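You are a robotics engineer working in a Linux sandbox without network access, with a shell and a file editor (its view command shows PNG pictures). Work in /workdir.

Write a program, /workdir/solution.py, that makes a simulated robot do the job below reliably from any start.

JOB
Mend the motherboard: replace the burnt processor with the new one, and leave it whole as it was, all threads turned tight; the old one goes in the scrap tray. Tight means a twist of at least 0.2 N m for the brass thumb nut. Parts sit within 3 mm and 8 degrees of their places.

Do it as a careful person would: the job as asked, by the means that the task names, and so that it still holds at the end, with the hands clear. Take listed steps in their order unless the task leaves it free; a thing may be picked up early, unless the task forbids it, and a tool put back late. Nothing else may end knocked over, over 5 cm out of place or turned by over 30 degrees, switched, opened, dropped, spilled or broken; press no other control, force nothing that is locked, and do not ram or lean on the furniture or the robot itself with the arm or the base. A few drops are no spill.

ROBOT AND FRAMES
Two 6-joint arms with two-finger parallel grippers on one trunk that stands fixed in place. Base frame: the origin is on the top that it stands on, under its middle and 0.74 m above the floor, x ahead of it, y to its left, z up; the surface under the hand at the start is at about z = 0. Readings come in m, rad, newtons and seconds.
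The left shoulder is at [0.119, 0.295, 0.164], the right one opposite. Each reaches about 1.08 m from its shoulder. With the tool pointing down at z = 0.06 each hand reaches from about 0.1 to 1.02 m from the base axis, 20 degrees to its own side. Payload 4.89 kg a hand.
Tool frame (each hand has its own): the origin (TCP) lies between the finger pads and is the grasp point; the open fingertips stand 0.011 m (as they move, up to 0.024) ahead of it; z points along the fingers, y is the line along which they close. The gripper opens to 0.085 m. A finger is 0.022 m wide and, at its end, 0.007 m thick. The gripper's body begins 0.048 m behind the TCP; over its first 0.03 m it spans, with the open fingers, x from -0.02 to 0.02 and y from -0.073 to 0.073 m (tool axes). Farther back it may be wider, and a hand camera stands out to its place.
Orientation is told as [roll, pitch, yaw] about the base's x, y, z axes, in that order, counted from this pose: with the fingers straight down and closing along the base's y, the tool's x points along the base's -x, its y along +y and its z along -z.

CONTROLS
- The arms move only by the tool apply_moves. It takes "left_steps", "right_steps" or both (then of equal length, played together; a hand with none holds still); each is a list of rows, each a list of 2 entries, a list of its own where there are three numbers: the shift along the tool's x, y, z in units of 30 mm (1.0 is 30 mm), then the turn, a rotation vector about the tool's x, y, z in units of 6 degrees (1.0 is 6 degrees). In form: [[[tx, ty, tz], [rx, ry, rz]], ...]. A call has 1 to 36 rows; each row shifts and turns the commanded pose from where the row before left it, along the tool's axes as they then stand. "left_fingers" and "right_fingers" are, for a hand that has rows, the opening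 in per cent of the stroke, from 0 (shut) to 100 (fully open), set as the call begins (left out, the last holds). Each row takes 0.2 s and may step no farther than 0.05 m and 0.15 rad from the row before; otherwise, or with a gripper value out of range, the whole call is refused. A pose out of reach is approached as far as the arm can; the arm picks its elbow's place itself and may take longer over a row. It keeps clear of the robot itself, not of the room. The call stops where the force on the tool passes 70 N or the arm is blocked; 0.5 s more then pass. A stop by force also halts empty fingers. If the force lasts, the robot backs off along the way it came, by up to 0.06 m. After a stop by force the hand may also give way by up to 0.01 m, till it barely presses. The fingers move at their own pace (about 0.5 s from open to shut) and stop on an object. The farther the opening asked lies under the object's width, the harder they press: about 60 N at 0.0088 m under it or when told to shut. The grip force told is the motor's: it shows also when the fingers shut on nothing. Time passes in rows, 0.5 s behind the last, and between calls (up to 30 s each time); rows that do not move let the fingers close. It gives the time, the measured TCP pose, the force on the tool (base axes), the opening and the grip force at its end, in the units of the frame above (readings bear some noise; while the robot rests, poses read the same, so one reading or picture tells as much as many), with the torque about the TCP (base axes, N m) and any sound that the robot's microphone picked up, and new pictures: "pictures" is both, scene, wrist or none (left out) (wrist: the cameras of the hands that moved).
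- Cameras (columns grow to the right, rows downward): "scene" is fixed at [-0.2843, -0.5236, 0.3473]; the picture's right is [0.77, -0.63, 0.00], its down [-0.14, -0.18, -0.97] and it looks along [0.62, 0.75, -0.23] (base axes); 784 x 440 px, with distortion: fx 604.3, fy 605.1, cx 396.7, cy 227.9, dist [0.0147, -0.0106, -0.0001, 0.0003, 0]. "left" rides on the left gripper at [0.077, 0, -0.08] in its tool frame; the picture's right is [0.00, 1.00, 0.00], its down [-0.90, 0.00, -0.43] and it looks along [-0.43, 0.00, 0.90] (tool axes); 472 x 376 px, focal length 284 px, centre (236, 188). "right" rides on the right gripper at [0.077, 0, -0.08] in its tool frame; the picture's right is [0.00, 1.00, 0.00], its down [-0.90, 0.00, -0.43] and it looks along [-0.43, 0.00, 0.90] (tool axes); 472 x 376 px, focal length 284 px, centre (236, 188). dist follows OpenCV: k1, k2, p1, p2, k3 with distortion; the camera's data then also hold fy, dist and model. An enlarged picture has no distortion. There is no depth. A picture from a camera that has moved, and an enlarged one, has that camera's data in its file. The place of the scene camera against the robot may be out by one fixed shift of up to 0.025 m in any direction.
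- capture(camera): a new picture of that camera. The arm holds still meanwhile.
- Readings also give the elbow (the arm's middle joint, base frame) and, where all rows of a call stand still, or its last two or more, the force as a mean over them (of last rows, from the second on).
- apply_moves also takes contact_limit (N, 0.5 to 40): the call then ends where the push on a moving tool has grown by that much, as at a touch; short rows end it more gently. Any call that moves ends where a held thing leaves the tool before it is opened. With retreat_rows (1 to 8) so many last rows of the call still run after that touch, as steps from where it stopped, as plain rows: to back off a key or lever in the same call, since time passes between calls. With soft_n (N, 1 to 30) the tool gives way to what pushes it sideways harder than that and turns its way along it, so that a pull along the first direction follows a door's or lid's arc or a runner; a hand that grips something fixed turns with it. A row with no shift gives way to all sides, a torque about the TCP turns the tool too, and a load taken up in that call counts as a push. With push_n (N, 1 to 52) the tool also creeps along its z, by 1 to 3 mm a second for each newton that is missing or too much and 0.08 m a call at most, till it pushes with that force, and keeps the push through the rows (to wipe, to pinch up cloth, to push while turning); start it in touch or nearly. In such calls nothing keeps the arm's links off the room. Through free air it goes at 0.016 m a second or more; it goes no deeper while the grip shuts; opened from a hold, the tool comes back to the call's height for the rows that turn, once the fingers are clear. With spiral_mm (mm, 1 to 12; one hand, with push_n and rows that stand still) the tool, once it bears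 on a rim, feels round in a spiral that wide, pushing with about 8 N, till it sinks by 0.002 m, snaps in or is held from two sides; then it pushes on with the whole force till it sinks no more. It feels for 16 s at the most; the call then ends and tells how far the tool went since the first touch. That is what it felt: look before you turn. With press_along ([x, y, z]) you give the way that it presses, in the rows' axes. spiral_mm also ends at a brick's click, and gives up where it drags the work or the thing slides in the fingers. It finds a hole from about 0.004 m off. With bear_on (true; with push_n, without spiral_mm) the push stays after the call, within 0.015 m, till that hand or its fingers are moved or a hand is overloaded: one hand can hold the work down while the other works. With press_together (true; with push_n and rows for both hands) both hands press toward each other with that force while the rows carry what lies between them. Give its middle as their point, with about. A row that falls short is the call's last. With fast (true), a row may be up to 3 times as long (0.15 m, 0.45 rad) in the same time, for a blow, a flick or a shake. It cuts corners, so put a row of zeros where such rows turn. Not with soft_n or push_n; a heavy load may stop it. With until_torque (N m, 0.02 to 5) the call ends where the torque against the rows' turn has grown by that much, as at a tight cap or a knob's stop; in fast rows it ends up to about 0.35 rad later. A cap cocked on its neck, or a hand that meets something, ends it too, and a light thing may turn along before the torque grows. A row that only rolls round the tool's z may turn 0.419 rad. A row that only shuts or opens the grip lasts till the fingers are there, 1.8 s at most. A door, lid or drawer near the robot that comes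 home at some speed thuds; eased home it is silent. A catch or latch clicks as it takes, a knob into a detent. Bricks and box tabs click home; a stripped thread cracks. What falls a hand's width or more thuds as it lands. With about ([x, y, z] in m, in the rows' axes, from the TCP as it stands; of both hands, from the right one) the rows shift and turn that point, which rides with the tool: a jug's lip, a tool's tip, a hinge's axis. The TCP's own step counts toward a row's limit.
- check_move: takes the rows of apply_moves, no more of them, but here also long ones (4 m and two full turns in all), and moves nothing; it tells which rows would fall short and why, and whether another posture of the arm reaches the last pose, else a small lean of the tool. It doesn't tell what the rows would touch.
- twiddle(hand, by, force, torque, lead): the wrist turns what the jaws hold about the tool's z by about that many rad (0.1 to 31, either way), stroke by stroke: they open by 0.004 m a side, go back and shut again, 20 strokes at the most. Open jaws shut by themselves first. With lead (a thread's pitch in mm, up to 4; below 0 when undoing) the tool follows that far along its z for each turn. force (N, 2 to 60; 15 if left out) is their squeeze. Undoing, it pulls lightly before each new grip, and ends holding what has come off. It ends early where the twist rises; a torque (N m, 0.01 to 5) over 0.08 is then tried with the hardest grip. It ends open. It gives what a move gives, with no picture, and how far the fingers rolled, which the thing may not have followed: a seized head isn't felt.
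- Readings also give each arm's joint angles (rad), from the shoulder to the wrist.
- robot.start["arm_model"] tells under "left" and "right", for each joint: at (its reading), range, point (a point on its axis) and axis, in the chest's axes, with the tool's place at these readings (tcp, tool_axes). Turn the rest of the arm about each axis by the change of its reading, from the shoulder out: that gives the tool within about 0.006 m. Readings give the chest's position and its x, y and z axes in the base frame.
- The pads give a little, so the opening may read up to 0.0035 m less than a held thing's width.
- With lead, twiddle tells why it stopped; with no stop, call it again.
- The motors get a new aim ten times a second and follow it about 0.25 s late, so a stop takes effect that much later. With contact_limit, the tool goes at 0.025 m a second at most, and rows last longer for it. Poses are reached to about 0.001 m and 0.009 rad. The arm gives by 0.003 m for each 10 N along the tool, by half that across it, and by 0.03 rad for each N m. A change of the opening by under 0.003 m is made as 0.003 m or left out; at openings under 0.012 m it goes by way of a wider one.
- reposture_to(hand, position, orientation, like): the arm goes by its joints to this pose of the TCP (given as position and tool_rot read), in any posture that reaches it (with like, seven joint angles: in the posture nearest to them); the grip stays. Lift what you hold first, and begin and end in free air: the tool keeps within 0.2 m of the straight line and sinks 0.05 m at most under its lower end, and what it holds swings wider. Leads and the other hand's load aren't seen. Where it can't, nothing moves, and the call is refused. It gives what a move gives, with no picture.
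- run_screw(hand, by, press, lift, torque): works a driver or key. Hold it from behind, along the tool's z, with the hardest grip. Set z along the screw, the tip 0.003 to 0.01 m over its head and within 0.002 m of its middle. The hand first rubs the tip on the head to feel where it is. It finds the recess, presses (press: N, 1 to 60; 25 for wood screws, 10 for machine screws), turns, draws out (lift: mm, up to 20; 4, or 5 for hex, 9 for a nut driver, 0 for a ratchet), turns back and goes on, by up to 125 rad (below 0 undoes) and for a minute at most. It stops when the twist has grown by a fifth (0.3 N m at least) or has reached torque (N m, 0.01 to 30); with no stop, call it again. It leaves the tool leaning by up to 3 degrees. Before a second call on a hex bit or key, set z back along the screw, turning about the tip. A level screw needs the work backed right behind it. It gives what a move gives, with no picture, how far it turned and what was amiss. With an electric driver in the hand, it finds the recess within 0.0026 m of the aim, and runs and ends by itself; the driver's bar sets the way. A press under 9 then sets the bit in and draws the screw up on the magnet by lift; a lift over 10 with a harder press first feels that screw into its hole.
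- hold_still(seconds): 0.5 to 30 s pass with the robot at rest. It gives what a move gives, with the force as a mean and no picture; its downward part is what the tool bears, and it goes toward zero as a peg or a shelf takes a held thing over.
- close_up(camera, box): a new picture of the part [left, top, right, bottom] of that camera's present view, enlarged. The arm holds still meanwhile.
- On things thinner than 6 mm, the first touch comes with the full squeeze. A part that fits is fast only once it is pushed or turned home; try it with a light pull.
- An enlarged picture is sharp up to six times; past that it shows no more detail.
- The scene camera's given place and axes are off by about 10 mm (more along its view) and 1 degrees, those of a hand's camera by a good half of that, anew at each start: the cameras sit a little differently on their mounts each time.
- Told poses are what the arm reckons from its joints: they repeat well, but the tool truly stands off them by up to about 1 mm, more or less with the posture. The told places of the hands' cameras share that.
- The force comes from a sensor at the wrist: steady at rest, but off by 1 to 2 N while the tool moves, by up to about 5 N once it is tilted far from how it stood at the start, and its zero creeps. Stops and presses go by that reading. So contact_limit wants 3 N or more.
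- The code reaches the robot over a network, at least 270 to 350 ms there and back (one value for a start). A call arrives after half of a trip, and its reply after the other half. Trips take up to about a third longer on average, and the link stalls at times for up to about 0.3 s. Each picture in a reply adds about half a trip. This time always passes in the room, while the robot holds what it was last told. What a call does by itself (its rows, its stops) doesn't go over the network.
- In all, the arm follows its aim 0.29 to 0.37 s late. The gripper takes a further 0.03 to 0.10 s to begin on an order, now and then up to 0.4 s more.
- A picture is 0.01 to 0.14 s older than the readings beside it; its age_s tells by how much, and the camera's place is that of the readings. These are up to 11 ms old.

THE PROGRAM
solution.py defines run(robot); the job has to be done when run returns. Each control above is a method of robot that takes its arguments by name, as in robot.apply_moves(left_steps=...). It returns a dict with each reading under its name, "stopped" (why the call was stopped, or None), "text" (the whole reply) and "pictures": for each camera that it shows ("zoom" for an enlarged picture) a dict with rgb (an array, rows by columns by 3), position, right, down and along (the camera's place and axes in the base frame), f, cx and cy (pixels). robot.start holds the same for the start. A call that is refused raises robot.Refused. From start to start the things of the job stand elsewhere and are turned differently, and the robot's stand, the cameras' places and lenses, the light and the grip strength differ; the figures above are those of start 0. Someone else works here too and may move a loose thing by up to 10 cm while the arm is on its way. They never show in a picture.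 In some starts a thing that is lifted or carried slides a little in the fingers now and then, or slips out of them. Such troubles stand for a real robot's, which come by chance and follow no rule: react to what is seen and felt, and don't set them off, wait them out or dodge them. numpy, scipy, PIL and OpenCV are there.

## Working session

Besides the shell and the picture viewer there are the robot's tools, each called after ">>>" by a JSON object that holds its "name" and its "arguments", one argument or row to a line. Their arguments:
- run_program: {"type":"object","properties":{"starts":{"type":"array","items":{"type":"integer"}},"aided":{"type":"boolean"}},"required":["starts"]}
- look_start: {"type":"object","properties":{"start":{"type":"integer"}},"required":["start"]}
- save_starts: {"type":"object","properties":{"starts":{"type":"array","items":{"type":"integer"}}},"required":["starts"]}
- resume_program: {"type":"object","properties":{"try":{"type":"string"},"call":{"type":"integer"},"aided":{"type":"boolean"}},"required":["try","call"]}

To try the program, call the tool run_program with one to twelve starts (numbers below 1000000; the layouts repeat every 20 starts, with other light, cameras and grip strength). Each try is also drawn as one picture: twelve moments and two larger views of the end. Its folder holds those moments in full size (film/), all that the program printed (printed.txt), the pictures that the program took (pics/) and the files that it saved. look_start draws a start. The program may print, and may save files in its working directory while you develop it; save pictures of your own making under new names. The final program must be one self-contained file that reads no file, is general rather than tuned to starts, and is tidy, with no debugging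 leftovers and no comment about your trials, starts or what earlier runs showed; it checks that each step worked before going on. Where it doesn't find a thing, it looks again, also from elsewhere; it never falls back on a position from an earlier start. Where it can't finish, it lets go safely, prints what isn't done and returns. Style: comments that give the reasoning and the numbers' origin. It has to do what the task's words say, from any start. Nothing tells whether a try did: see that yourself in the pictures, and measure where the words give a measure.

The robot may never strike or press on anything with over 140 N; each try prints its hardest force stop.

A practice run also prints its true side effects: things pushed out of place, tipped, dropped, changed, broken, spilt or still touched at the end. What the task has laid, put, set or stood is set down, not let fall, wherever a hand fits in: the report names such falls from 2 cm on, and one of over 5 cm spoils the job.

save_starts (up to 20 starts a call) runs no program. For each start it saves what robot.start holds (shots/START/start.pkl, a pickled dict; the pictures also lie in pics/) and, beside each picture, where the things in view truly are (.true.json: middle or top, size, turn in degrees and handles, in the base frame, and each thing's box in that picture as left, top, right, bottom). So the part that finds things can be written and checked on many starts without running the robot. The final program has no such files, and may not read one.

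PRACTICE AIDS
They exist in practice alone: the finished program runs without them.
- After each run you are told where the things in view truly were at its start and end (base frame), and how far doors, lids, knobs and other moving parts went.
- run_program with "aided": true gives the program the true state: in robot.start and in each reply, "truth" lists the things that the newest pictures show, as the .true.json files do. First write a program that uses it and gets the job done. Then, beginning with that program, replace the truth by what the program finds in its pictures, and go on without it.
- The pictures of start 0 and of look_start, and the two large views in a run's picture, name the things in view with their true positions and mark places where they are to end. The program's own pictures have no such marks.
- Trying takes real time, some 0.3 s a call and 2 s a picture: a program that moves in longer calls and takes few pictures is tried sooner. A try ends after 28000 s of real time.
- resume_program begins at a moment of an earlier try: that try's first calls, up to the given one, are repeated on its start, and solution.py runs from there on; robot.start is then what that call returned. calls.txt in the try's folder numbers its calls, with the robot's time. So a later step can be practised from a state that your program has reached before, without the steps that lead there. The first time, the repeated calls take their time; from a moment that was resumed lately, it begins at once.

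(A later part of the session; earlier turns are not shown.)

```bash
cd /workdir && wc -l src/*.py && cat src/a_geometry.py src/b_shapes.py
```

```text
   99 src/a_geometry.py
  342 src/b_shapes.py
  289 src/c_vision.py
  263 src/d_hand.py
  945 src/e_job.py
 1938 total
"""Replace a motherboard's burnt processor.

The right arm does the work and sees through its wrist camera; the left one stays out of the way.
The order is the leaflet's: fan, thumb nuts, clamp bar and heat sink come off and wait on the bench,
the burnt processor goes to the scrap tray, and the new one and the cooler go on in reverse.

Every pose comes from fitting a wire model of the thing to a picture. Loose things are looked at
right before they are gripped (somebody may have moved them), and again in the hand right before
they are put in (they may have slid). Lengths are in m, those of the models in mm.
"""
from collections import namedtuple
from copy import copy
from itertools import chain, product, repeat

import cv2
import numpy as np
from scipy import ndimage, optimize
from scipy.spatial.transform import Rotation

MM = 0.001
DEG = np.pi / 180
X, Y, Z = np.eye(3)
inv = np.linalg.inv


class Trouble(Exception):
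    """A step has failed in every way that the program knows."""


# ---------------------------------------------------------------------------- poses (4 x 4)

def pose(axes=np.eye(3), place=(0, 0, 0)):
    result = np.eye(4)
    result[:3, :3], result[:3, 3] = axes, place
    return result


def twist(six):
    """The pose of a shift (first three numbers) and a rotation vector (last three)."""
    return pose(Rotation.from_rotvec(np.array(six[3:6], float)).as_matrix(), six[:3])


def shift(x=0.0, y=0.0, z=0.0):
    return pose(place=(x, y, z))


def turn(x=0.0, y=0.0, z=0.0):
    return twist([0, 0, 0, x, y, z])


def apply(frame, points):
    return np.asarray(points) @ frame[:3, :3].T + frame[:3, 3]


def rotation_vector(frame):
    return Rotation.from_matrix(frame[:3, :3]).as_rotvec()


def yaw_of(frame):
    return np.arctan2(frame[1, 0] - frame[0, 1], frame[0, 0] + frame[1, 1])


def tilt_of(frame):
    return np.arccos(np.clip(frame[2, 2], -1, 1))


def wrap(angle, period=2 * np.pi):
    return (angle + period / 2) % period - period / 2


def distance(a, b):
    """Level distance between two poses."""
    return np.linalg.norm(a[:2, 3] - b[:2, 3])


def span(reach, step):
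    """Even steps from -reach to reach, through zero."""
    count = int(reach / step + 1e-6)
    return np.arange(-count, count + 1) * step


def lattice(*axes):
    return np.stack(np.meshgrid(*axes, indexing='ij'), -1).reshape(-1, len(axes))


DOWN = pose(np.diag([-1.0, 1.0, -1.0]))     # the tool at orientation [0, 0, 0]


def upright(x, y, z, yaw):
    """A tool pose with the fingers straight down."""
    return shift(x, y, z) @ turn(z=yaw) @ DOWN


def tip_lead(gap):
    """How far the fingertips stand ahead of the TCP. They swing on 57 mm links, which
    gives the data sheet's 11 mm when open and 24 mm when shut."""
    return np.sqrt(0.05715 ** 2 - (gap / 2 - 0.0058) ** 2) - 0.0328


# ---------------------------------------------------------------------------- models

COLOURS = ('bench', 'green', 'red', 'pink', 'gold', 'brown', 'olive', 'grey', 'light', 'dark')


def rectangle(x0, x1, y0, y1):
    return np.array([[x0, y0], [x1, y0], [x1, y1], [x0, y1]], float)


def box(half_x, half_y):
    return rectangle(-half_x, half_x, -half_y, half_y)


def circle(radius, x=0.0, y=0.0, count=24):
    angle = (np.arange(count) + 0.5) * 2 * np.pi / count
    return np.c_[x + radius * np.cos(angle), y + radius * np.sin(angle)]


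def rounded(x0, x1, y0, y1, radius):
    """A rectangle with round corners."""
    centres = rectangle(x0 + radius, x1 - radius, y0 + radius, y1 - radius)[[2, 3, 0, 1]]
    return np.repeat(centres, 4, axis=0) + circle(radius, count=16)


def along(outline, step):
    """Points about a step apart on a closed outline, and its direction at each."""
    points, directions = [], []
    for a, b in zip(outline, np.roll(outline, -1, axis=0)):
        length = np.linalg.norm(b - a)
        count = max(1, round(length / step))
        points += [a + (b - a) * (k + 0.5) / count for k in range(count)]
        directions += [(b - a) / length] * count
    return np.array(points), np.array(directions)


def prism(outline, z0, z1):
    """A convex, anticlockwise outline drawn up from z0 to z1, as planes (normals, offsets)."""
    side = np.roll(outline, -1, axis=0) - outline
    normals = np.c_[side[:, 1], -side[:, 0]] / np.linalg.norm(side, axis=1)[:, None]
    offsets = np.r_[(normals * outline).sum(1), z1, -z0] * MM
    return np.r_[np.c_[normals, np.zeros(len(side))], [[0, 0, 1], [0, 0, -1]]], offsets


def blocked(points, eye, solids):
    """Which points have one of the solids between them and the eye."""
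    result = np.zeros(len(points), bool)
    for normals, offsets in solids:
        rate = (eye - points) @ normals.T
        rate[np.abs(rate) < 1e-12] = 1e-12
        crossing = (offsets - 0.1 * MM - points @ normals.T) / rate
        enters = np.where(rate < 0, crossing, 0).max(1)
        leaves = np.where(rate > 0, crossing, 1).min(1)
        result |= enters < leaves
    return result


class Shape:
    """What a thing looks like: edges, solids that hide edges, and spots of known colour.
    Its origin is the middle of its foot, with z up and y along the line of the studs."""

    def __init__(self, step):
        self.step = step
        self.solids, self.hulls = [], []        # as planes, and as corners
        self.points, self.directions = np.zeros((0, 3)), np.zeros((0, 3))
        self.spots, self.colours, self.weights = np.zeros((0, 3)), np.zeros(0, int), np.zeros(0)
        self.facing = np.zeros((0, 3))          # of each spot; zero for those beside the thing
        self.pinches = []       # where it can be gripped: (middle, closing line, width)
        self.downs = []         # what it can stand on: (direction, grasps that it takes to right it)
        self.ways_up = [np.eye(4)]      # the same as turns, without those that look alike
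        self.tipping = 0        # let go at up to this tilt, it falls upright

    def edge(self, outline, z, step=None):
        points, directions = along(outline, step or self.step)
        self.points = np.r_[self.points, np.c_[points, np.full(len(points), z)] * MM]
        self.directions = np.r_[self.directions, np.c_[directions, np.zeros(len(points))]]

    def solid(self, outline, z0, z1):
        self.solids.append(prism(outline, z0, z1))
        self.hulls.append(np.array([[x, y, z] for x, y in outline for z in (z0, z1)]) * MM)

    def block(self, outline, z0, z1):
        self.solid(outline, z0, z1)
        self.edge(outline, z0)
        self.edge(outline, z1)

    def paint(self, colour, spots, z, weight=1.0, facing=Z):
        """The spots have this colour; with a weight below zero they have another."""
        count = len(spots)
        self.spots = np.r_[self.spots, np.c_[np.array(spots), np.full(count, z)] * MM]
        self.colours = np.r_[self.colours, [COLOURS.index(colour)] * count]
        self.weights = np.r_[self.weights, [weight / count] * count]
        self.facing = np.r_[self.facing, np.broadcast_to(facing, (count, 3))]

    def paint_sides(self, colour, outline, heights, step):
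        """About a third of the sides faces up when the thing has fallen over."""
        spots, directions = along(outline, step)
        for z in heights:
            self.paint(colour, spots, z, 3 / len(heights), np.cross(np.c_[directions, 0 * spots[:, 0]], Z))

    def surround(self, colour, outline, height, step, weight=1.0):
        """The thing's colour ends within this outline, which keeps it from matching larger things."""
        for z in (0, height):
            self.paint(colour, along(outline, step)[0], z, -weight / 2, facing=0)

    def upright_edge(self, x, y, z0, z1):
        heights = np.linspace(z0, z1, 5)[1:-1]
        self.points = np.r_[self.points, lattice([x], [y], heights) * MM]
        self.directions = np.r_[self.directions, [[0, 0, 1]] * len(heights)]

    def pinch(self, middles, line, width):
        self.pinches += [(np.array(middle) * MM, np.array(line, float), width * MM) for middle in middles]

    def stands(self, sides, tipping, other_sides=()):
        self.downs = ([(-Z, 0), (Z, 2)] + [(sign * side, 1) for side in sides for sign in (-1, 1)]
                      + [(sign * side, 2) for side in other_sides for sign in (-1, 1)])
        self.ways_up += [turn(x=np.pi)] + [turn(*np.cross(Z, side) * np.pi / 2)
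                                           for side in (*sides[:2], *other_sides)]
        self.tipping = tipping * DEG

    def finished(self):
        """Edges along x, y and z each fix other things, so the rarer kind counts for more."""
        kind = np.abs(self.directions).argmax(1)
        self.worth = np.bincount(kind)[kind] ** -0.7
        self.worth /= self.worth.sum()
        self.low, self.high = self.points.min(0), self.points.max(0)
        self.low[2] = 0
        self.middle = (self.low + self.high) / 2
        self.radius = np.linalg.norm(self.points - self.middle, axis=1).max()
        self.moved = np.zeros_like(self.points)
        boxes = [map(np.linspace, hull.min(0), hull.max(0), (np.ptp(hull, axis=0) // 0.015 + 2).astype(int))
                 for hull in self.hulls if len(hull) == 8]
        self.skin = np.concatenate(self.hulls + [lattice(*axes) for axes in boxes])
        return self

    def corners(self, margin=0.0):
        return lattice(*zip(self.low - [margin, margin, 0], self.high + [margin, margin, 0]))


# The sizes below are measured on the parts, in rectified close-ups.
STUD_Y = 50          # the two studs stand this far to either side of the socket's middle
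STUD_TOP, PCB_TOP = 94, 18.6
GOLD_MARK = np.array([[-30.5, 30.5], [-30.5, 47.5], [-47.5, 30.5]])


def board_shape():
    """The bolted board with its cooler on. The origin lies on the bench under the socket."""
    shape = Shape(4)
    shape.edge(rectangle(-90, 110, -105, 105), 3.9)                     # base plate
    shape.edge(rectangle(-75, 95.1, -85.1, 85.1), PCB_TOP)
    shape.edge(GOLD_MARK, PCB_TOP, step=2)
    shape.edge(rectangle(-50, 2, -82.2, -72.1), 30)                     # white connector
    shape.edge(circle(9.3), 80.1)                                       # the fan's hub
    shape.solid(rectangle(-75, 95, -85, 85), 17, PCB_TOP)
    shape.solid(rectangle(-50, 2, -82.2, -72.1), PCB_TOP, 30)
    shape.solid(rectangle(72, 97, -50, 75), PCB_TOP, 38)                # ports
    shape.solid(box(27.5, 27.5), PCB_TOP, 80)
    for side in (-1, 1):
        shape.solid(circle(13, y=side * STUD_Y, count=12), 55, 80)
        shape.solid(rectangle(-8, 8, *sorted((side * 26, side * 57))), 55, 98)
    shape.paint('green', lattice([-55, -38, 30, 85], [-62, 62, 75]), PCB_TOP)
    shape.paint('bench', along(rectangle(-110, 130, -135, 135), 60)[0], 0, 0.5)
    shape.paint('dark', lattice([-22, 22], [-22, 22]), 80, 0.5)
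    shape.paint('light', circle(4, count=4), 80, 0.5)
    shape.paint('light', lattice([-42, -24, -6], [-77]), 30, 0.5)
    shape.paint('gold', [GOLD_MARK.mean(0)], PCB_TOP, 0.2)
    return shape.finished()


def body(*blocks):
    """A shape that is only kept clear of, from (outline, height) pairs."""
    shape = Shape(0)
    for outline, height in blocks:
        shape.solid(outline, 0, height)
    return shape


BOARD_BODY = body(
    (rectangle(-90, 110, -105, 105), 4), (box(10, 125), 9),                     # plate, bolts
    (rectangle(-75, 95, -85, 85), PCB_TOP), (rectangle(-69, -61, -64, 64), 27),     # board, slot
    (rectangle(-50, 2, -82, -72), 30), (rectangle(46, 65, -44, 44), 27),        # connector, capacitors
    (circle(10.5, 60, -68), 23), (rectangle(72, 97, -40, 72), 48),              # cell, ports
    (box(19, 19), 26), *((box(7.5, 7.5) + corner, 40) for corner in box(21.5, 21.5)),   # socket, guides
    *((circle(radius, y=y), top) for y in (-STUD_Y, STUD_Y) for radius, top in ((5.5, 25), (3.2, STUD_TOP))))
TRAY_BODY = body((box(65, 55), 4), *((rectangle(*wall), 26) for wall in (
    (-65, -61, -55, 55), (61, 65, -55, 55), (-65, 65, -55, -51), (-65, 65, 51, 55))))
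PAD_BODY = body((box(35, 35), 3), (box(14, 14), 16))


def fan_shape():
    shape = Shape(3)
    shape.block(box(27.5, 27.5), 0, 12)
    shape.edge(circle(9.3, count=48), 12.1)                             # the hub's white label
    for side in (-1, 1):
        arm = np.r_[[[-7, 30.5], [7, 30.5]], circle(7, y=STUD_Y, count=20)[:10]] * side
        shape.solid(arm, 14, 30)
        shape.edge(arm, 30, step=2)
        shape.solid(rectangle(-8, 8, *sorted((side * 26, side * 30.5))), 0, 30)
        shape.paint('dark', lattice([-4, 4], side * np.array([33, 42, 52])), 30, 0.5)
    shape.paint('light', np.r_[circle(7, count=6), [[0, 0]]], 12)
    shape.paint('dark', np.r_[lattice([-24, 24], [-24, -18, 18, 24]), circle(10.5, count=8)], 12)
    shape.paint('dark', lattice([-16, 16], [-52, -42, 42, 52]), 14, -0.5, facing=0)
    shape.paint('dark', np.r_[lattice([-24, 24], [-24, -18, 18, 24]), lattice([0], [-56, 0, 56])], 0,
                facing=-Z)
    shape.paint_sides('dark', box(27.5, 27.5), [6], 12)
    shape.pinch([(0, 0, 6)], X, 55)
    shape.pinch([(-21, 0, 6), (21, 0, 6)], Y, 55)                       # beside the arms
    shape.stands([X], 55)
    return shape.finished()


def nut_shape():
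    shape = Shape(1.5)
    shape.block(circle(12.8, count=48), 5, 15)                          # mean of the flutes
    shape.solid(circle(6.4), 0, 5)
    shape.edge(circle(6.4), 0)
    for z in (0, 15):
        shape.edge(circle(3.2, count=16), z)
    shape.paint('gold', np.r_[circle(11, count=12), circle(6, count=6)], 15)
    shape.paint('gold', circle(11, count=12), 5, facing=-Z)
    shape.paint_sides('gold', circle(12.8), [7, 13], 4)
    shape.paint_sides('gold', circle(6.4, count=12), [2], 4)
    shape.surround('gold', circle(16, count=12), 15, 10)
    across = [turn(z=angle)[:3, 0] for angle in np.arange(8) * np.pi / 8]
    for line in across:
        shape.pinch([(0, 0, 10)], line, 25.6)
    shape.pinch([(0, 0, 7.5)], Z, 15)
    shape.stands(across, 0)
    return shape.finished()


def bar_shape():
    shape = Shape(4)
    shape.solid(box(7, 59), 0, 10)
    shape.edge(box(7, 59), 0)
    shape.edge(box(6.8, 58.8), 10, step=2.5)                            # inside its chamfer
    for z, facing in ((10, Z), (0, -Z)):
        shape.paint('red', lattice([-4.5, 4.5], span(56, 14)), z, facing=facing)
        for side in (-1, 1):
            shape.edge(circle(3.9, y=side * STUD_Y, count=20), z)
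    shape.paint_sides('red', box(7, 59), [5], 14)
    shape.surround('red', box(11, 63), 10, 12)
    for line, width in ((X, 14), (Z, 10)):
        shape.pinch(lattice([0], [0, -40, 40], [5]), line, width)
    shape.stands([Y], 40, other_sides=[X])      # it is too long to be turned about its length
    shape.downs[1] = (Z, 0)                     # its top and its foot are alike
    del shape.ways_up[1]
    return shape.finished()


def sink_shape():
    shape = Shape(10)
    shape.solid(box(25, 25), 0, 3)
    shape.edge(box(25, 25), 0, step=4)
    fins = np.linspace(-24.2, 24.2, 15)
    for x in fins:
        top = 24 if abs(x) < 8 else 26                                  # the groove for the bar
        fin = rectangle(x - 0.8, x + 0.8, -25, 25)
        shape.solid(fin, 0, top)
        shape.edge(fin, top)
        for corner in fin[[0, 2]]:
            shape.upright_edge(*corner, 3, top)
        shape.paint('light', lattice([x], [-22, 0, 22]), top, 0.5 / len(fins))
    shape.paint('grey', lattice(span(21, 7), span(21, 7)), 25)
    shape.paint('light', lattice(span(21, 14), span(21, 14)), 0, facing=-Z)
    shape.paint_sides('grey', box(25, 25), [5, 21], 12)
    shape.surround('grey', box(29, 29), 26, 12)
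    for line in (X, Y):
        shape.pinch([(0, 0, 13)], line, 50)
    shape.stands([X, Y], 40)
    return shape.finished()


def processor_shape(colour, underside):
    """The cut, gold corner is at (-x, +y), as it is in the socket."""
    def cut_square(half, cut):
        return np.array([[-half, -half], [half, -half], [half, half],
                         [cut - half, half], [-half, half - cut]])

    shape = Shape(2)
    shape.block(cut_square(20, 5.5), 0, 2)
    shape.solid(cut_square(18.7, 4.7), 2, 6)
    shape.edge(cut_square(18.7, 4.7), 6)
    shape.edge(np.array([[-18.6, 5.2], [-5.2, 18.6]]), 6)
    band = np.array([[-16, 11], [-13.5, 13.5], [-11, 16]])
    shape.paint('gold', band, 6, 0.5)
    shape.paint(colour, along(box(16, 16), 8)[0][:10], 6)
    shape.paint(colour, lattice([-15.5], [-10, -2]), 6, 0.2)
    shape.paint(underside, lattice(span(16, 16), span(16, 16)), 0, facing=-Z)
    shape.surround(colour, box(24, 24), 6, 12, 0.7)
    shape.paint(underside, along(box(24, 24), 12)[0], 0, -0.7, facing=-Z)
    for line in (X, Y):
        shape.pinch([(0, 0, 2)], line, 40)
    shape.stands([], 80)
    return shape.finished()


def tray_shape():
    shape = Shape(5)
    shape.edge(rounded(-65, 65, -55, 55, 12), 26)
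    shape.edge(rounded(-65, 65, -55, 55, 12), 0)
    shape.solid(rounded(-65, 65, -55, 55, 12), 0, 26)
    shape.paint('red', along(box(58, 48), 16)[0], 26)
    shape.surround('red', box(73, 63), 26, 16)
    return shape.finished()


def pad_shape():
    """The pink pad on which the new processor waits."""
    shape = Shape(5)
    shape.solid(box(35, 35), 0, 3)
    shape.solid(box(20, 20), 3, 22)
    shape.edge(box(35, 35), 3)
    shape.paint('pink', along(box(30, 30), 12)[0], 3)
    shape.surround('pink', box(42, 42), 3, 16)
    return shape.finished()


def finger_solids(gap):
    """The fingers and their links in the tool's frame, a little oversize."""
    inner, tip = gap / 2 / MM, tip_lead(gap) / MM
    solids = []
    for side in (-1, 1):
        for width, y0, y1, z in ((12, inner - 0.3, inner + 10, tip + 1),
                                 (16, inner + 5, inner + 60, tip - 12),
                                 (20, max(0.8 * inner, 7), 70, tip - 51)):
            solids.append(prism(rectangle(-width, width, *sorted((side * y0, side * y1))), -60, z))
    return solids


def hand_skin(gap):
    """Points on the outside of the fingers, gripper, camera and wrist, in the tool's frame."""
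    inner, tip = gap / 2 / MM, tip_lead(gap) / MM
    finger = np.r_[lattice(span(11, 5.5), inner + np.array([0, 3.7, 7.5]), [tip]),
                   lattice([-11, 11], [inner, inner + 8], tip - np.array([6, 12, 20])),
                   lattice([-12, 0, 12], [inner, inner + 13], [tip - 30]),
                   lattice(span(19, 9.5), inner + np.array([0, 15, 30]), [tip - 45]),
                   lattice(span(20, 10), np.arange(0, 74, 12), [-48])]
    camera = np.array([[x, y, z] for y in span(24, 12)
                       for x, z in ((56, -84), (70, -78), (84, -72), (98, -66), (110, -92))])
    rings = [np.c_[circle(radius, count=20), np.full(20, z)]
             for radius, z in ((40, -78), (40, -130), (48, -190), (70, -250), (110, -330))]
    return np.concatenate([finger, finger * [1, -1, 1], camera, *rings]) * MM
```

```bash
cd /workdir && cat src/c_vision.py
```

```text
# ---------------------------------------------------------------------------- seeing

def ramp(value, zero, one):
    return np.clip((value - zero) / (one - zero), 0, 1)


def chroma(rgb):
    """log(red / green) and log(green / blue), which shade and exposure hardly change."""
    logs = np.log(rgb + 4)
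    return logs[..., :2] - logs[..., 1:]


class View:
    """A picture of the wrist camera with everything needed to measure in it."""

    def __init__(self, picture, tool, gap, mount_error, bench_chroma):
        self.rgb = cv2.GaussianBlur(np.asarray(picture['rgb'], np.float32), (0, 0), 0.7)
        axes = np.array([picture['right'], picture['down'], picture['along']]).T
        self.told = pose(Rotation.from_matrix(axes).as_matrix(), picture['position'])
        self.camera = self.told @ mount_error
        self.focal = picture['f']
        self.centre = np.array([picture['cx'], picture['cy']]) - 0.5     # to array indices
        self.size = np.array(self.rgb.shape[1::-1])
        self.tool, self.gap, self.bench_chroma = tool, gap, bench_chroma
        self.layers = {}

    def project(self, points):
        """Pixels of points in the camera's frame."""
        return points[..., :2] / np.maximum(points[..., 2:], 1e-3) * self.focal + self.centre

    def pixels(self, points):
        """Pixels of points in the base frame."""
        return self.project(apply(inv(self.camera), points))

    def scale(self, frame):
        """Pixels to the metre at a thing's distance."""
        return self.focal / max((inv(self.camera) @ frame)[2, 3], 0.05)

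    def shows(self, points):
        """Which points in the base frame lie in the picture and clear of the fingers."""
        pixels, to_tool = self.pixels(points), inv(self.tool)
        inside = ((pixels > 3) & (pixels < self.size - 4)).all(1)
        inside[inside] = ~blocked(apply(to_tool, points[inside]),
                                  apply(to_tool, self.camera[:3, 3]), finger_solids(self.gap))
        return inside

    def colours(self):
        """How much each pixel has of each of COLOURS, from 0 to 1. The limits lie midway
        between the chromas and brightnesses of the things themselves."""
        if 'colours' not in self.layers:
            both = chroma(self.rgb)
            red, yellow, level = both[..., 0], both[..., 1], self.rgb.max(2)
            bench = ramp(np.linalg.norm(both - self.bench_chroma, axis=2), 0.2, 0.11)
            plain = ramp(np.hypot(red - 0.04, yellow - 0.06), 0.28, 0.16)
            brass = ramp(red, -0.25, -0.1) * ramp(red, 0.9, 0.65) * ramp(yellow, 0.3, 0.6)
            glare = ramp(self.rgb[..., 1], 225, 245)        # a lamp's image in metal has no colour
            maps = dict(
                bench=bench,
                green=ramp(np.minimum(-red, yellow), 0.08, 0.2),
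                red=ramp(red, 0.5, 0.75),
                pink=ramp(red, 0.15, 0.27) * ramp(red, 0.75, 0.6) * ramp(yellow, 0.25, 0.12),
                gold=np.maximum(brass, 0.5 * glare),
                brown=ramp(red, 0, 0.15) * ramp(red, 0.9, 0.65) * ramp(yellow, 0.15, 0.35),
                olive=ramp(np.hypot(red + 0.04, yellow - 0.22), 0.17, 0.1),
                grey=plain,
                light=plain * ramp(level, 60, 95),
                dark=plain * ramp(level, 100, 70))
            self.layers['colours'] = np.stack([maps[name] for name in COLOURS], -1)
        return self.layers['colours']

    def evidence(self, blur):
        """Layers for the search: each colour from -1 to 1, then the local edge direction as the
        cosine and sine of twice its angle. All are zero (no evidence) where the fingers are."""
        blur = round(max(blur, 0.5) * 2) / 2
        if blur not in self.layers:
            gx, gy = (cv2.Sobel(self.rgb, -1, *order) / 4 for order in ((1, 0), (0, 1)))
            xx, yy, xy = (gx * gx).sum(2), (gy * gy).sum(2), (gx * gy).sum(2)
            direction = np.stack([xx - yy, 2 * xy], -1) / (xx + yy + 150)[..., None]
            layers = np.concatenate([2 * self.colours() - 1, direction], -1).astype(np.float32)
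            layers *= self.clear_of_fingers()[..., None]
            layers = cv2.GaussianBlur(layers, (0, 0), blur)
            self.layers[blur] = np.pad(layers, ((1, 1), (1, 1), (0, 0)))
        return self.layers[blur]

    def clear_of_fingers(self):
        if 'clear' not in self.layers:
            columns, rows = (np.arange(2, size, 4) for size in self.size)
            rays = (lattice(rows, columns)[:, ::-1] - self.centre) / self.focal
            to_tool = inv(self.tool) @ self.camera
            far = apply(to_tool, np.c_[rays, np.ones(len(rays))])
            clear = ~blocked(far, to_tool[:3, 3], finger_solids(self.gap))
            clear = clear.reshape(len(rows), len(columns)).astype(np.float32)
            self.layers['clear'] = cv2.resize(clear, tuple(map(int, self.size)))
        return self.layers['clear']

    def outline(self, shape, frame, clip=True):
        """Which edge points of a shape the camera can see, their pixels and edge normals."""
        eye = apply(inv(frame), self.camera[:3, 3])
        seen = ~blocked(shape.points - shape.moved, eye, shape.solids)
        if clip:
            seen &= self.shows(apply(frame, shape.points))
        points = shape.points[seen]
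        pixels = self.pixels(apply(frame, points))
        ahead = self.pixels(apply(frame, points + 0.1 * MM * shape.directions[seen])) - pixels
        ahead /= np.linalg.norm(ahead, axis=1)[:, None] + 1e-12
        return seen, pixels, ahead[:, ::-1] * [1, -1]

    def match(self, shape, frame, shifts, step):
        """How well the picture agrees with the shape at frame + each shift: colour, edges."""
        layers = self.evidence(0.4 * step * self.scale(frame))
        to_camera = inv(self.camera)
        moved = (to_camera[:3, :3] @ shifts.T).astype(np.float32)[..., None]
        samples = 120 if len(shifts) < 5000 else 40

        def cells(points):
            """Where the layers of each point's pixel begin, for each shift."""
            x, y, z = apply(to_camera @ frame, points).T.astype(np.float32)[:, None] + moved
            scale = np.float32(self.focal) / np.maximum(z, 1e-3)
            column, row = (np.clip(value * scale + float(centre + 1.5), 0, int(size + 1)).astype(np.int32)
                           for value, centre, size in zip((x, y), self.centre, self.size))
            return (row * layers.shape[1] + column) * layers.shape[2]

        # A spot beside the thing says nothing if the thing itself is before or behind it.
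        # Nor does one on a steep face, which mirrors the bench.
        eye, beside = apply(inv(frame), self.camera[:3, 3]), ~shape.facing.any(1)
        counts = beside | (shape.facing @ frame[2, :3] > 0.4)
        spots = shape.spots[counts]
        hidden = blocked(spots + beside[counts, None] * (spots - eye), eye, shape.solids)
        weights = shape.weights[counts] * ~hidden
        weights[weights < 0] *= min(weights[weights > 0].sum(), 1)      # it takes the colour to be it
        colour = layers.take(cells(spots) + shape.colours[counts]) @ weights / (np.abs(weights).sum() + 1e-6)

        seen, _, normals = self.outline(shape, frame, clip=False)
        worth = np.cumsum(shape.worth[seen])
        keep = np.searchsorted(worth, (np.arange(samples) + 0.5) / samples * worth[-1])
        index, (x, y) = cells(shape.points[seen][keep]) + len(COLOURS), normals[keep].T
        edges = layers.take(index) @ (x * x - y * y) + layers.take(index + 1) @ (2 * x * y)
        return colour, edges / samples

    def snap(self, pixels, normals, reach):
        """Offset along each normal to the nearest strong edge, and a weight from 0 to 1."""
        steps = span(np.ceil(reach) + 1.5, 0.5)
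        profile = 0
        for aside in (-1.5, 0, 1.5):        # three lines side by side average out the grain
            start = pixels + aside * normals[:, ::-1] * [1, -1]
            line = (start[:, None] + steps[:, None] * normals[:, None]).astype(np.float32)
            profile = profile + cv2.remap(self.rgb, line, None, cv2.INTER_CUBIC,
                                          borderMode=cv2.BORDER_REPLICATE) / 3
        slope = np.linalg.norm(profile[:, 2:] - profile[:, :-2], axis=2)
        before, here, after, steps = slope[:, :-2], slope[:, 1:-1], slope[:, 2:], steps[2:-2]
        merit = here / (here + 12) * np.exp(-0.5 * (steps / (0.6 * reach)) ** 2)
        merit *= (here >= before) & (here > after)
        best = np.arange(len(pixels)), merit.argmax(1)
        before, here, after = before[best], here[best], after[best]
        vertex = 0.25 * (before - after) / np.minimum(before - 2 * here + after, -1e-6)
        weights = (merit[best] > 0) * here ** 2 / (here ** 2 + 36)
        return steps[best[1]] + np.clip(vertex, -0.25, 0.25), weights


Fit = namedtuple('Fit', 'frame colour met')     # met: the share of the edges that are there


def merit(fit):
    return fit.met + 0.5 * fit.colour


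def search(views, shape, guess, axes, reach, swing, step, count=1):
    """Try the shape on a grid of poses round the guess: shifted within reach along the axes and
    turned within swing about them. Gives the count best poses that are not each other's
    neighbours, each with its colour score."""
    shifts = lattice(*(span(r, step) for r in reach)) @ axes.T
    pivot = pose(axes, apply(guess, shape.middle))
    pitch = 1.5 * step / shape.radius           # moves the shape's rim by little more than a step
    found = []
    for angles in lattice(*(span(s, min(s, pitch)) if s else [0] for s in swing)):
        frame = pivot @ turn(*angles) @ inv(pivot) @ guess
        colour, edges = np.mean([view.match(shape, frame, shifts, step) for view in views], axis=0)
        total = colour + edges
        for _ in range(count):
            k = total.argmax()
            found.append((total[k], shift(*shifts[k]) @ frame, colour[k]))
            total[np.linalg.norm(shifts - shifts[k], axis=1) < 2.5 * step] = -np.inf
    best, corners = [], shape.corners()
    for _, frame, colour in sorted(found, key=lambda item: -item[0]):
        if len(best) < count and all(np.abs(apply(frame, corners) - apply(other, corners)).max()
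                                     > 2.5 * step for other, _ in best):
            best.append((frame, colour))
    return best


def refine(views, shape, guess, axes, spread):
    """Pull the shape's edges onto those of the pictures (Gauss-Newton, outliers weighed down).
    spread says how far it may be expected to shift along the axes and to turn about them."""
    pivot = pose(axes, apply(guess, shape.middle))
    rest = inv(pivot) @ guess
    x, met = np.zeros(6), 0.0
    for reach in np.array([1.5, 1.2, 1.0, 0.8, 0.6, 0.5, 0.4, 0.4]) * MM:
        frame = pivot @ twist(x) @ rest
        normal, right, hits, worth = np.diag(1 / spread ** 2), -x / spread ** 2, 0.0, 0.0
        for view in views:
            seen, pixels, normals = view.outline(shape, frame)
            if seen.sum() < 8:
                continue
            scale = view.scale(frame)
            within = max(1.5, reach * scale)
            offsets, weights = view.snap(pixels, normals, within)
            error = 0.3 + 0.1 * MM * scale          # of an edge in the picture and in the model
            weights *= shape.worth[seen]
            hits += weights @ (1 / (1 + (offsets / (2.5 * error)) ** 4))
            worth += shape.worth[seen].sum()
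            # Neighbouring points err alike, so a whole shape counts as 40 independent ones.
            weights *= 40 / error ** 2 / (1 + (offsets / (0.35 * within)) ** 2)
            slopes = np.array([
                ((view.pixels(apply(pivot @ twist(x + nudge) @ rest, shape.points[seen])) - pixels)
                 * normals).sum(1) / 1e-6 for nudge in 1e-6 * np.eye(6)])
            normal += (slopes * weights) @ slopes.T
            right += (slopes * weights) @ offsets
        x = x + np.linalg.solve(normal, right)
        met = hits / max(worth, 0.2 * len(views))   # a scrap of the shape is no proof
    frame = pivot @ twist(x) @ rest
    colour = np.mean([view.match(shape, frame, np.zeros((1, 3)), 0)[0] for view in views])
    return Fit(frame, colour, met)


def find_all(views, shape, guess, reach, swing, step, spread, axes=np.eye(3), count=4):
    """Search from coarse to fine and refine the best few poses."""
    fits = []
    for frame, _ in search(views, shape, guess, axes, reach, swing, step, count):
        fine = step
        while fine > 0.8 * MM:
            near, turned = np.minimum(reach, 1.4 * fine), np.minimum(swing, 1.5 * fine / shape.radius)
            fine /= 3
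            for about_one_axis in np.diag(turned)[turned > 0] if turned.any() else [turned]:
                frame = search(views, shape, frame, axes, near, about_one_axis, fine)[0][0]
        fits.append(refine(views, shape, frame, axes, spread))
    return fits


def find(*arguments, **options):
    return max(find_all(*arguments, **options), key=merit)


def lying(shape, way_up, place):
    """The shape's pose, that way up, with its middle over a place and its lowest point at it."""
    x, y, _ = apply(way_up, shape.middle)
    return shift(*place - np.array([x, y, apply(way_up, shape.corners())[:, 2].min()])) @ way_up


def find_anyhow(views, shape, period, place):
    """The fits near a place of a thing that may be any way up and may lean on something.
    Most things come to rest level, so such fits get a small bonus."""
    step, fits = shape.radius / 16 + 2 * MM, []
    for way_up in shape.ways_up:
        swing = period / 2 if abs(way_up[2, 2]) > 0.5 else np.pi
        for frame, _ in search(views, shape, lying(shape, way_up, place), np.eye(3),
                               (0.024, 0.024, 0.024), (0, 0, swing), step, count=2):
            near, turned = [2 * step] * 3, 2 * step / shape.radius
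            fits += find_all(views, shape, frame, near, (36 * DEG, 36 * DEG, turned), step, LOOSE, count=2)
            fits += [fit._replace(met=fit.met + 0.04) for fit in
                     find_all(views, shape, frame, near, (0, 0, turned), step, LEVEL, count=2)]
    return fits


def as_seen(view, shape, frame):
    """The shape with its edges moved to where this picture has them, its pose being known.
    Fitted to a later picture from the same side, it is free of the model's small errors."""
    seen, pixels, normals = view.outline(shape, frame)
    offsets, weights = view.snap(pixels, normals, max(1.5, 0.7 * MM * view.scale(frame)))
    to_camera = inv(view.camera) @ frame
    points = apply(to_camera, shape.points[seen])
    points[:, :2] += normals * (offsets * (weights > 0.5) * points[:, 2] / view.focal)[:, None]
    learnt = copy(shape)
    learnt.moved = np.zeros_like(shape.points)
    learnt.moved[seen] = apply(inv(to_camera), points) - shape.points[seen]
    learnt.points = shape.points + learnt.moved
    return learnt


# How free a thing is, as three shifts and three turns. RESTING: on a top of known height. LEVEL: on
# any top. In the tool's axes (y between the pads), GRIPPED: still resting; HELD: as it was last
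# seen; SLID: anywhere between the pads. LOOSE: anyhow.
RESTING = np.array([5 * MM, 5 * MM, 0.2 * MM, 0.15 * DEG, 0.15 * DEG, 5 * DEG])
LEVEL = np.array([5 * MM, 5 * MM, 5 * MM, 0.15 * DEG, 0.15 * DEG, 5 * DEG])
GRIPPED = np.array([5 * MM, 0.3 * MM, 0.2 * MM, 0.15 * DEG, 0.15 * DEG, 1 * DEG])
HELD = np.array([0.3 * MM, 0.3 * MM, 0.3 * MM, 0.4 * DEG, 0.5 * DEG, 1 * DEG])
SLID = np.array([5 * MM, 0.5 * MM, 5 * MM, 0.4 * DEG, 5 * DEG, 1 * DEG])
LOOSE = np.array([5 * MM, 5 * MM, 5 * MM, 5 * DEG, 5 * DEG, 5 * DEG])
```

```bash
cd /workdir && cat src/d_hand.py
```

```text
# ---------------------------------------------------------------------------- the hand

class Dropped(Exception):
    """What the hand held has left it."""


STILL = [[0, 0, 0], [0, 0, 0]]
OPEN = 0.085
ROW_SHIFT, ROW_TURN, ROW_ROLL = 0.045, 0.14, 0.41    # just under what a row may do
WRIST_RANGE = 2.9                                    # of the last joint's 3.05 rad either way


class Hand:
    """One arm. Moves are planned from the measured pose, so errors do not add up."""

    def __init__(self, robot, side):
        self.robot, self.side = robot, side
        model = robot.start['arm_model'][side]
        shoulder = np.array(model['point'][0])
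        self.base = (shoulder + robot.start['chest position'])[:2]
        self.wrist_offset = (np.array(model['point'][-1]) - shoulder) @ model['axis'][1]
        self.asked = None       # the opening last asked for
        self.load = None        # the part that is held
        self.snapped = False    # a push fit has been heard to go home
        self.read(robot.start)

    def read(self, reply):
        def reading(name):
            return np.array(reply[f'{self.side}_{name}'])

        self.reply = reply
        axes = Rotation.from_euler('xyz', reading('tool_rot')).as_matrix()
        self.tool = pose(axes, reading('position')) @ DOWN
        self.force, self.moment = reading('wrist_force'), reading('moment')
        self.gap, self.wrist = float(reading('finger_gap')), reading('joint angles')[-1]
        self.snapped |= any('snap' in line for line in reply['text'].splitlines() if 'heard' in line)
        # Without a thing between them, the fingers reach the opening that was asked for.
        if self.load and self.gap < self.asked + 1.2 * MM:
            self.load = None
            raise Dropped

    def wrist_at(self, goal):
        """The last joint's angle at a pose: it takes up what the first joint turns."""
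        def heading(tool):
            x, y = apply(tool, [0, 0, -0.25])[:2] - self.base     # the wrist is 0.25 m up the tool
            aside = np.clip(self.wrist_offset / np.hypot(x, y), -1, 1)
            return np.arctan2(y, x) - np.arcsin(aside) - yaw_of(tool @ DOWN)

        return wrap(self.wrist + heading(goal) - heading(self.tool))

    def turning(self, goal):
        """A function from the share of the way to the tool's axes, and the whole angle. The turn
        goes the way round that keeps the wrist within its range."""
        start = self.tool
        spin = wrap(yaw_of(goal @ DOWN) - yaw_of(start @ DOWN))
        spin -= 2 * np.pi * round((self.wrist_at(goal) - self.wrist + spin) / (2 * np.pi))
        lean = rotation_vector(turn(z=-spin) @ goal @ inv(start))
        return (lambda share: (turn(z=share * spin) @ turn(*share * lean) @ start)[:3, :3],
                abs(spin) + np.linalg.norm(lean))

    def stations(self, places, shares, angle, step):
        """Rows of (x, y, z, share of the turn) from here through the places.
        A place that is given twice makes a pause, so that the corner there is not cut."""
        result = [np.r_[self.tool[:3, 3], 0]]
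        for station in np.c_[places, shares]:
            leg = station - result[-1]
            count = int(max(np.linalg.norm(leg[:3]) / step, leg[3] * angle / ROW_TURN) - 1e-6) + 1
            result += list(np.linspace(result[-1], station, count + 1)[1:])
        return np.array(result[1:])

    def through(self, places, shares, goal, step=ROW_SHIFT):
        """Row poses from here through the places, turned by those shares of the way to the goal."""
        axes_at, angle = self.turning(goal)
        return [pose(axes_at(share), place) for *place, share in self.stations(places, shares, angle, step)]

    def line(self, goal, step=ROW_SHIFT):
        return self.through([goal[:3, 3]], [1], goal, step)

    def rows(self, path):
        rows, at = [], self.tool
        for goal in path:
            step = inv(at) @ goal
            moved, turned = np.round(step[:3, 3], 4), rotation_vector(step)    # the robot rounds so
            rows.append([(moved / 0.03).tolist(), (turned / (6 * DEG)).tolist()])
            at = at @ twist(np.r_[moved, turned])
        return rows

    def play(self, rows, gap=None, **options):
        if gap is not None:
            self.asked = gap
            options[f'{self.side}_fingers'] = float(np.clip(100 * gap / OPEN, 0, 100))
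        self.read(self.robot.apply_moves(**{f'{self.side}_steps': rows}, **options))
        return not self.reply['stopped']

    def follow(self, path, gap=None, **options):
        """True if the tool got to the path's end. A row that falls short reports no stop."""
        for first in range(0, len(path), 35):
            part = path[first:first + 35]
            if not self.play(self.rows(part) + [STILL], gap, **options):
                return False
            if np.linalg.norm(self.tool[:3, 3] - part[-1][:3, 3]) > 12 * MM:
                return False
        return True

    def move(self, goal, step=ROW_SHIFT, **options):
        return self.follow(self.line(goal, step), **options)

    def rise(self, height, **options):
        """Straight up to that height of the TCP, unless it is higher already."""
        return self.move(shift(z=max(height - self.tool[2, 3], 0)) @ self.tool, **options)

    def settle(self, goal):
        """Take out what friction in the joints has left of a move."""
        for _ in range(3):
            error = inv(self.tool) @ goal
            if (np.linalg.norm(error[:3, 3]) < 0.3 * MM
                    and np.linalg.norm(rotation_vector(error)) < 0.25 * DEG):
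                return
            self.move(goal, contact_limit=8)

    def set_gap(self, gap):
        self.play([STILL], gap)

    def release(self, gap):
        self.load = None
        self.set_gap(gap)

    def roll(self, angle, sink=0.0, **options):
        """Turn about the fingers' direction (clockwise from above), sinking evenly meanwhile."""
        count = max(1, int(np.ceil(abs(angle) / ROW_ROLL)))
        depths = np.diff(np.round(np.linspace(0, sink, count + 1), 4))
        return self.play([[[0, 0, float(depth / 0.03)], [0, 0, float(angle / count / (6 * DEG))]]
                          for depth in depths], **options)

    def can_follow(self, path):
        """The check takes longer rows than a move, so every few poses will do."""
        path = path[::-(len(path) // 16 + 1)][::-1]
        text = self.robot.check_move(**{f'{self.side}_steps': self.rows(path)})['text']
        return 'every row is in reach' in text

    def can_reach(self, goal, *beyond):
        """Whether the arm can go to the goal from straight above, and on from there."""
        if abs(self.wrist_at(goal)) > WRIST_RANGE:
            return False
        height = max(self.tool[2, 3], goal[2, 3])
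        places = [[*self.tool[:2, 3], height], [*goal[:2, 3], height], goal[:3, 3]]
        return self.can_follow(self.through(places, [0, 1, 1], goal, step=0.3)[::-3][::-1] + list(beyond))


class Eye:
    """The hand's camera."""

    def __init__(self, robot, hand):
        self.robot, self.hand = robot, hand
        self.mount_error = np.eye(4)
        self.bench_chroma = None
        self.whole = self.view(robot.start['pictures'][hand.side])
        self.mount = inv(hand.tool) @ self.whole.told

    def view(self, picture):
        return View(picture, self.hand.tool, self.hand.gap, self.mount_error, self.bench_chroma)

    def wide(self):
        return self.view(self.robot.capture(camera=self.hand.side)['pictures'][self.hand.side])

    def close(self, shape, frame, margin):
        """An enlarged picture of a shape and so much of its surroundings."""
        return self.enlarged(apply(frame, shape.corners(margin)))

    def enlarged(self, points):
        camera = self.hand.tool @ self.mount @ self.mount_error
        size = self.whole.size
        pixels = self.whole.project(apply(inv(camera), points))
        low, high = np.clip(pixels.min(0), 0, size), np.clip(pixels.max(0), 0, size)
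        extent = size * max(((high - low) / size).max(), 1 / 5)
        corner = np.clip((low + high - extent) / 2, 0, size - extent)
        reply = self.robot.close_up(camera=self.hand.side,
                                    box=[int(v) for v in np.r_[corner, corner + extent]])
        return self.view(reply['pictures']['zoom'])


OVER_LEAFLET = 0.3          # it is 0.265 m tall


class Bench:
    """A map of the bench in 1 cm cells: where it is bare, and how far tall things are."""
    CELL = 0.01

    def __init__(self):
        self.axes = np.arange(-0.15, 0.9, self.CELL), np.arange(-1.0, 1.0, self.CELL)
        self.form = tuple(map(len, self.axes))
        self.cells = lattice(*self.axes, [0])
        self.bare = np.zeros(len(self.cells), bool)
        self.clearance = self.low = self.high = None

    def add(self, view):
        seen = view.shows(self.cells)
        column, row = np.round(view.pixels(self.cells[seen])).astype(int).T
        self.bare[seen] |= view.colours()[row, column, COLOURS.index('bench')] > 0.5

    def under(self, shape, frame, margin=0.0):
        points = apply(inv(frame), self.cells + [0, 0, frame[2, 3]])[:, :2]
        return ((points > shape.low[:2] - margin) & (points < shape.high[:2] + margin)).all(1)

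    def distance_from(self, mask):
        return ndimage.distance_transform_edt(~mask.reshape(self.form), sampling=self.CELL).ravel()

    def finish(self, low_things):
        """What is neither bare nor one of these things counts as tall: the leaflet, the robot's
        own parts, and all that was not seen."""
        top = self.cells[ndimage.binary_opening(self.bare.reshape(self.form), np.ones((3, 3))).ravel()]
        self.low, self.high = top.min(0), top.max(0)
        tall = ~self.bare
        for thing in low_things:
            tall &= ~self.under(thing.shape, thing.frame, 0.025)
        tall = ndimage.binary_opening(tall.reshape(self.form), np.ones((3, 3)))
        self.clearance = self.distance_from(tall) - self.distance_from(~tall)

    def room(self, places):
        """The distance from each place to the nearest tall thing; below zero within one."""
        index = np.round((np.asarray(places)[..., :2] - self.cells[0, :2]) / self.CELL).astype(int)
        index = np.clip(index, 0, np.array(self.form) - 1)
        return self.clearance.reshape(self.form)[index[..., 0], index[..., 1]]

    def overhang(self, points):
        """How far the points reach over the bench's back or ends, where there are walls.
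        A cable duct stands out from the back wall, from about 0.15 m up."""
        x, y, z = points.T
        return np.max([x + 0.05 * (z > 0.13) - self.high[0], y - self.high[1], self.low[1] - y])

    def intrusion(self, points):
        """How far the points reach into the tall things; -2 cm if they keep well off."""
        return max(-self.room(points[points[:, 2] < OVER_LEAFLET]).min(initial=0.02), self.overhang(points))

    def is_free(self, points):
        """Whether the points keep off the tall things, whose outline is wider than their tops."""
        return (self.overhang(points) < self.CELL / 2
                and (points[:, 2] > np.minimum(-2.5 * self.room(points), OVER_LEAFLET) - 5 * MM).all())


class Relief:
    """How high the known things stand, each made wider by a margin (below zero: narrower)."""
    CELL, CORNER, SIZE = 2 * MM, np.array([-0.15, -1.0]), np.array([500, 1000])

    def __init__(self, things, margin):
        heights = np.zeros(self.SIZE[::-1], np.float32)
        hulls = [apply(thing.frame, hull) for thing in things for hull in thing.body.hulls]
        for hull in sorted(hulls, key=lambda hull: hull[:, 2].max()):
            cv2.fillConvexPoly(heights, cv2.convexHull(self.index(hull)), hull[:, 2].max())
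        size = 2 * round(abs(margin) / self.CELL) + 1
        self.heights = (cv2.dilate if margin > 0 else cv2.erode)(heights, np.ones((size, size), np.uint8))

    def index(self, points):
        index = np.round((points[..., :2] - self.CORNER) / self.CELL)
        return np.clip(index, 0, self.SIZE - 1).astype(np.int32)

    def under(self, points):
        index = self.index(points)
        return self.heights[index[..., 1], index[..., 0]]

    def clearance(self, points):
        """How far the points could sink."""
        return (points[:, 2] - self.under(points)).min()
```

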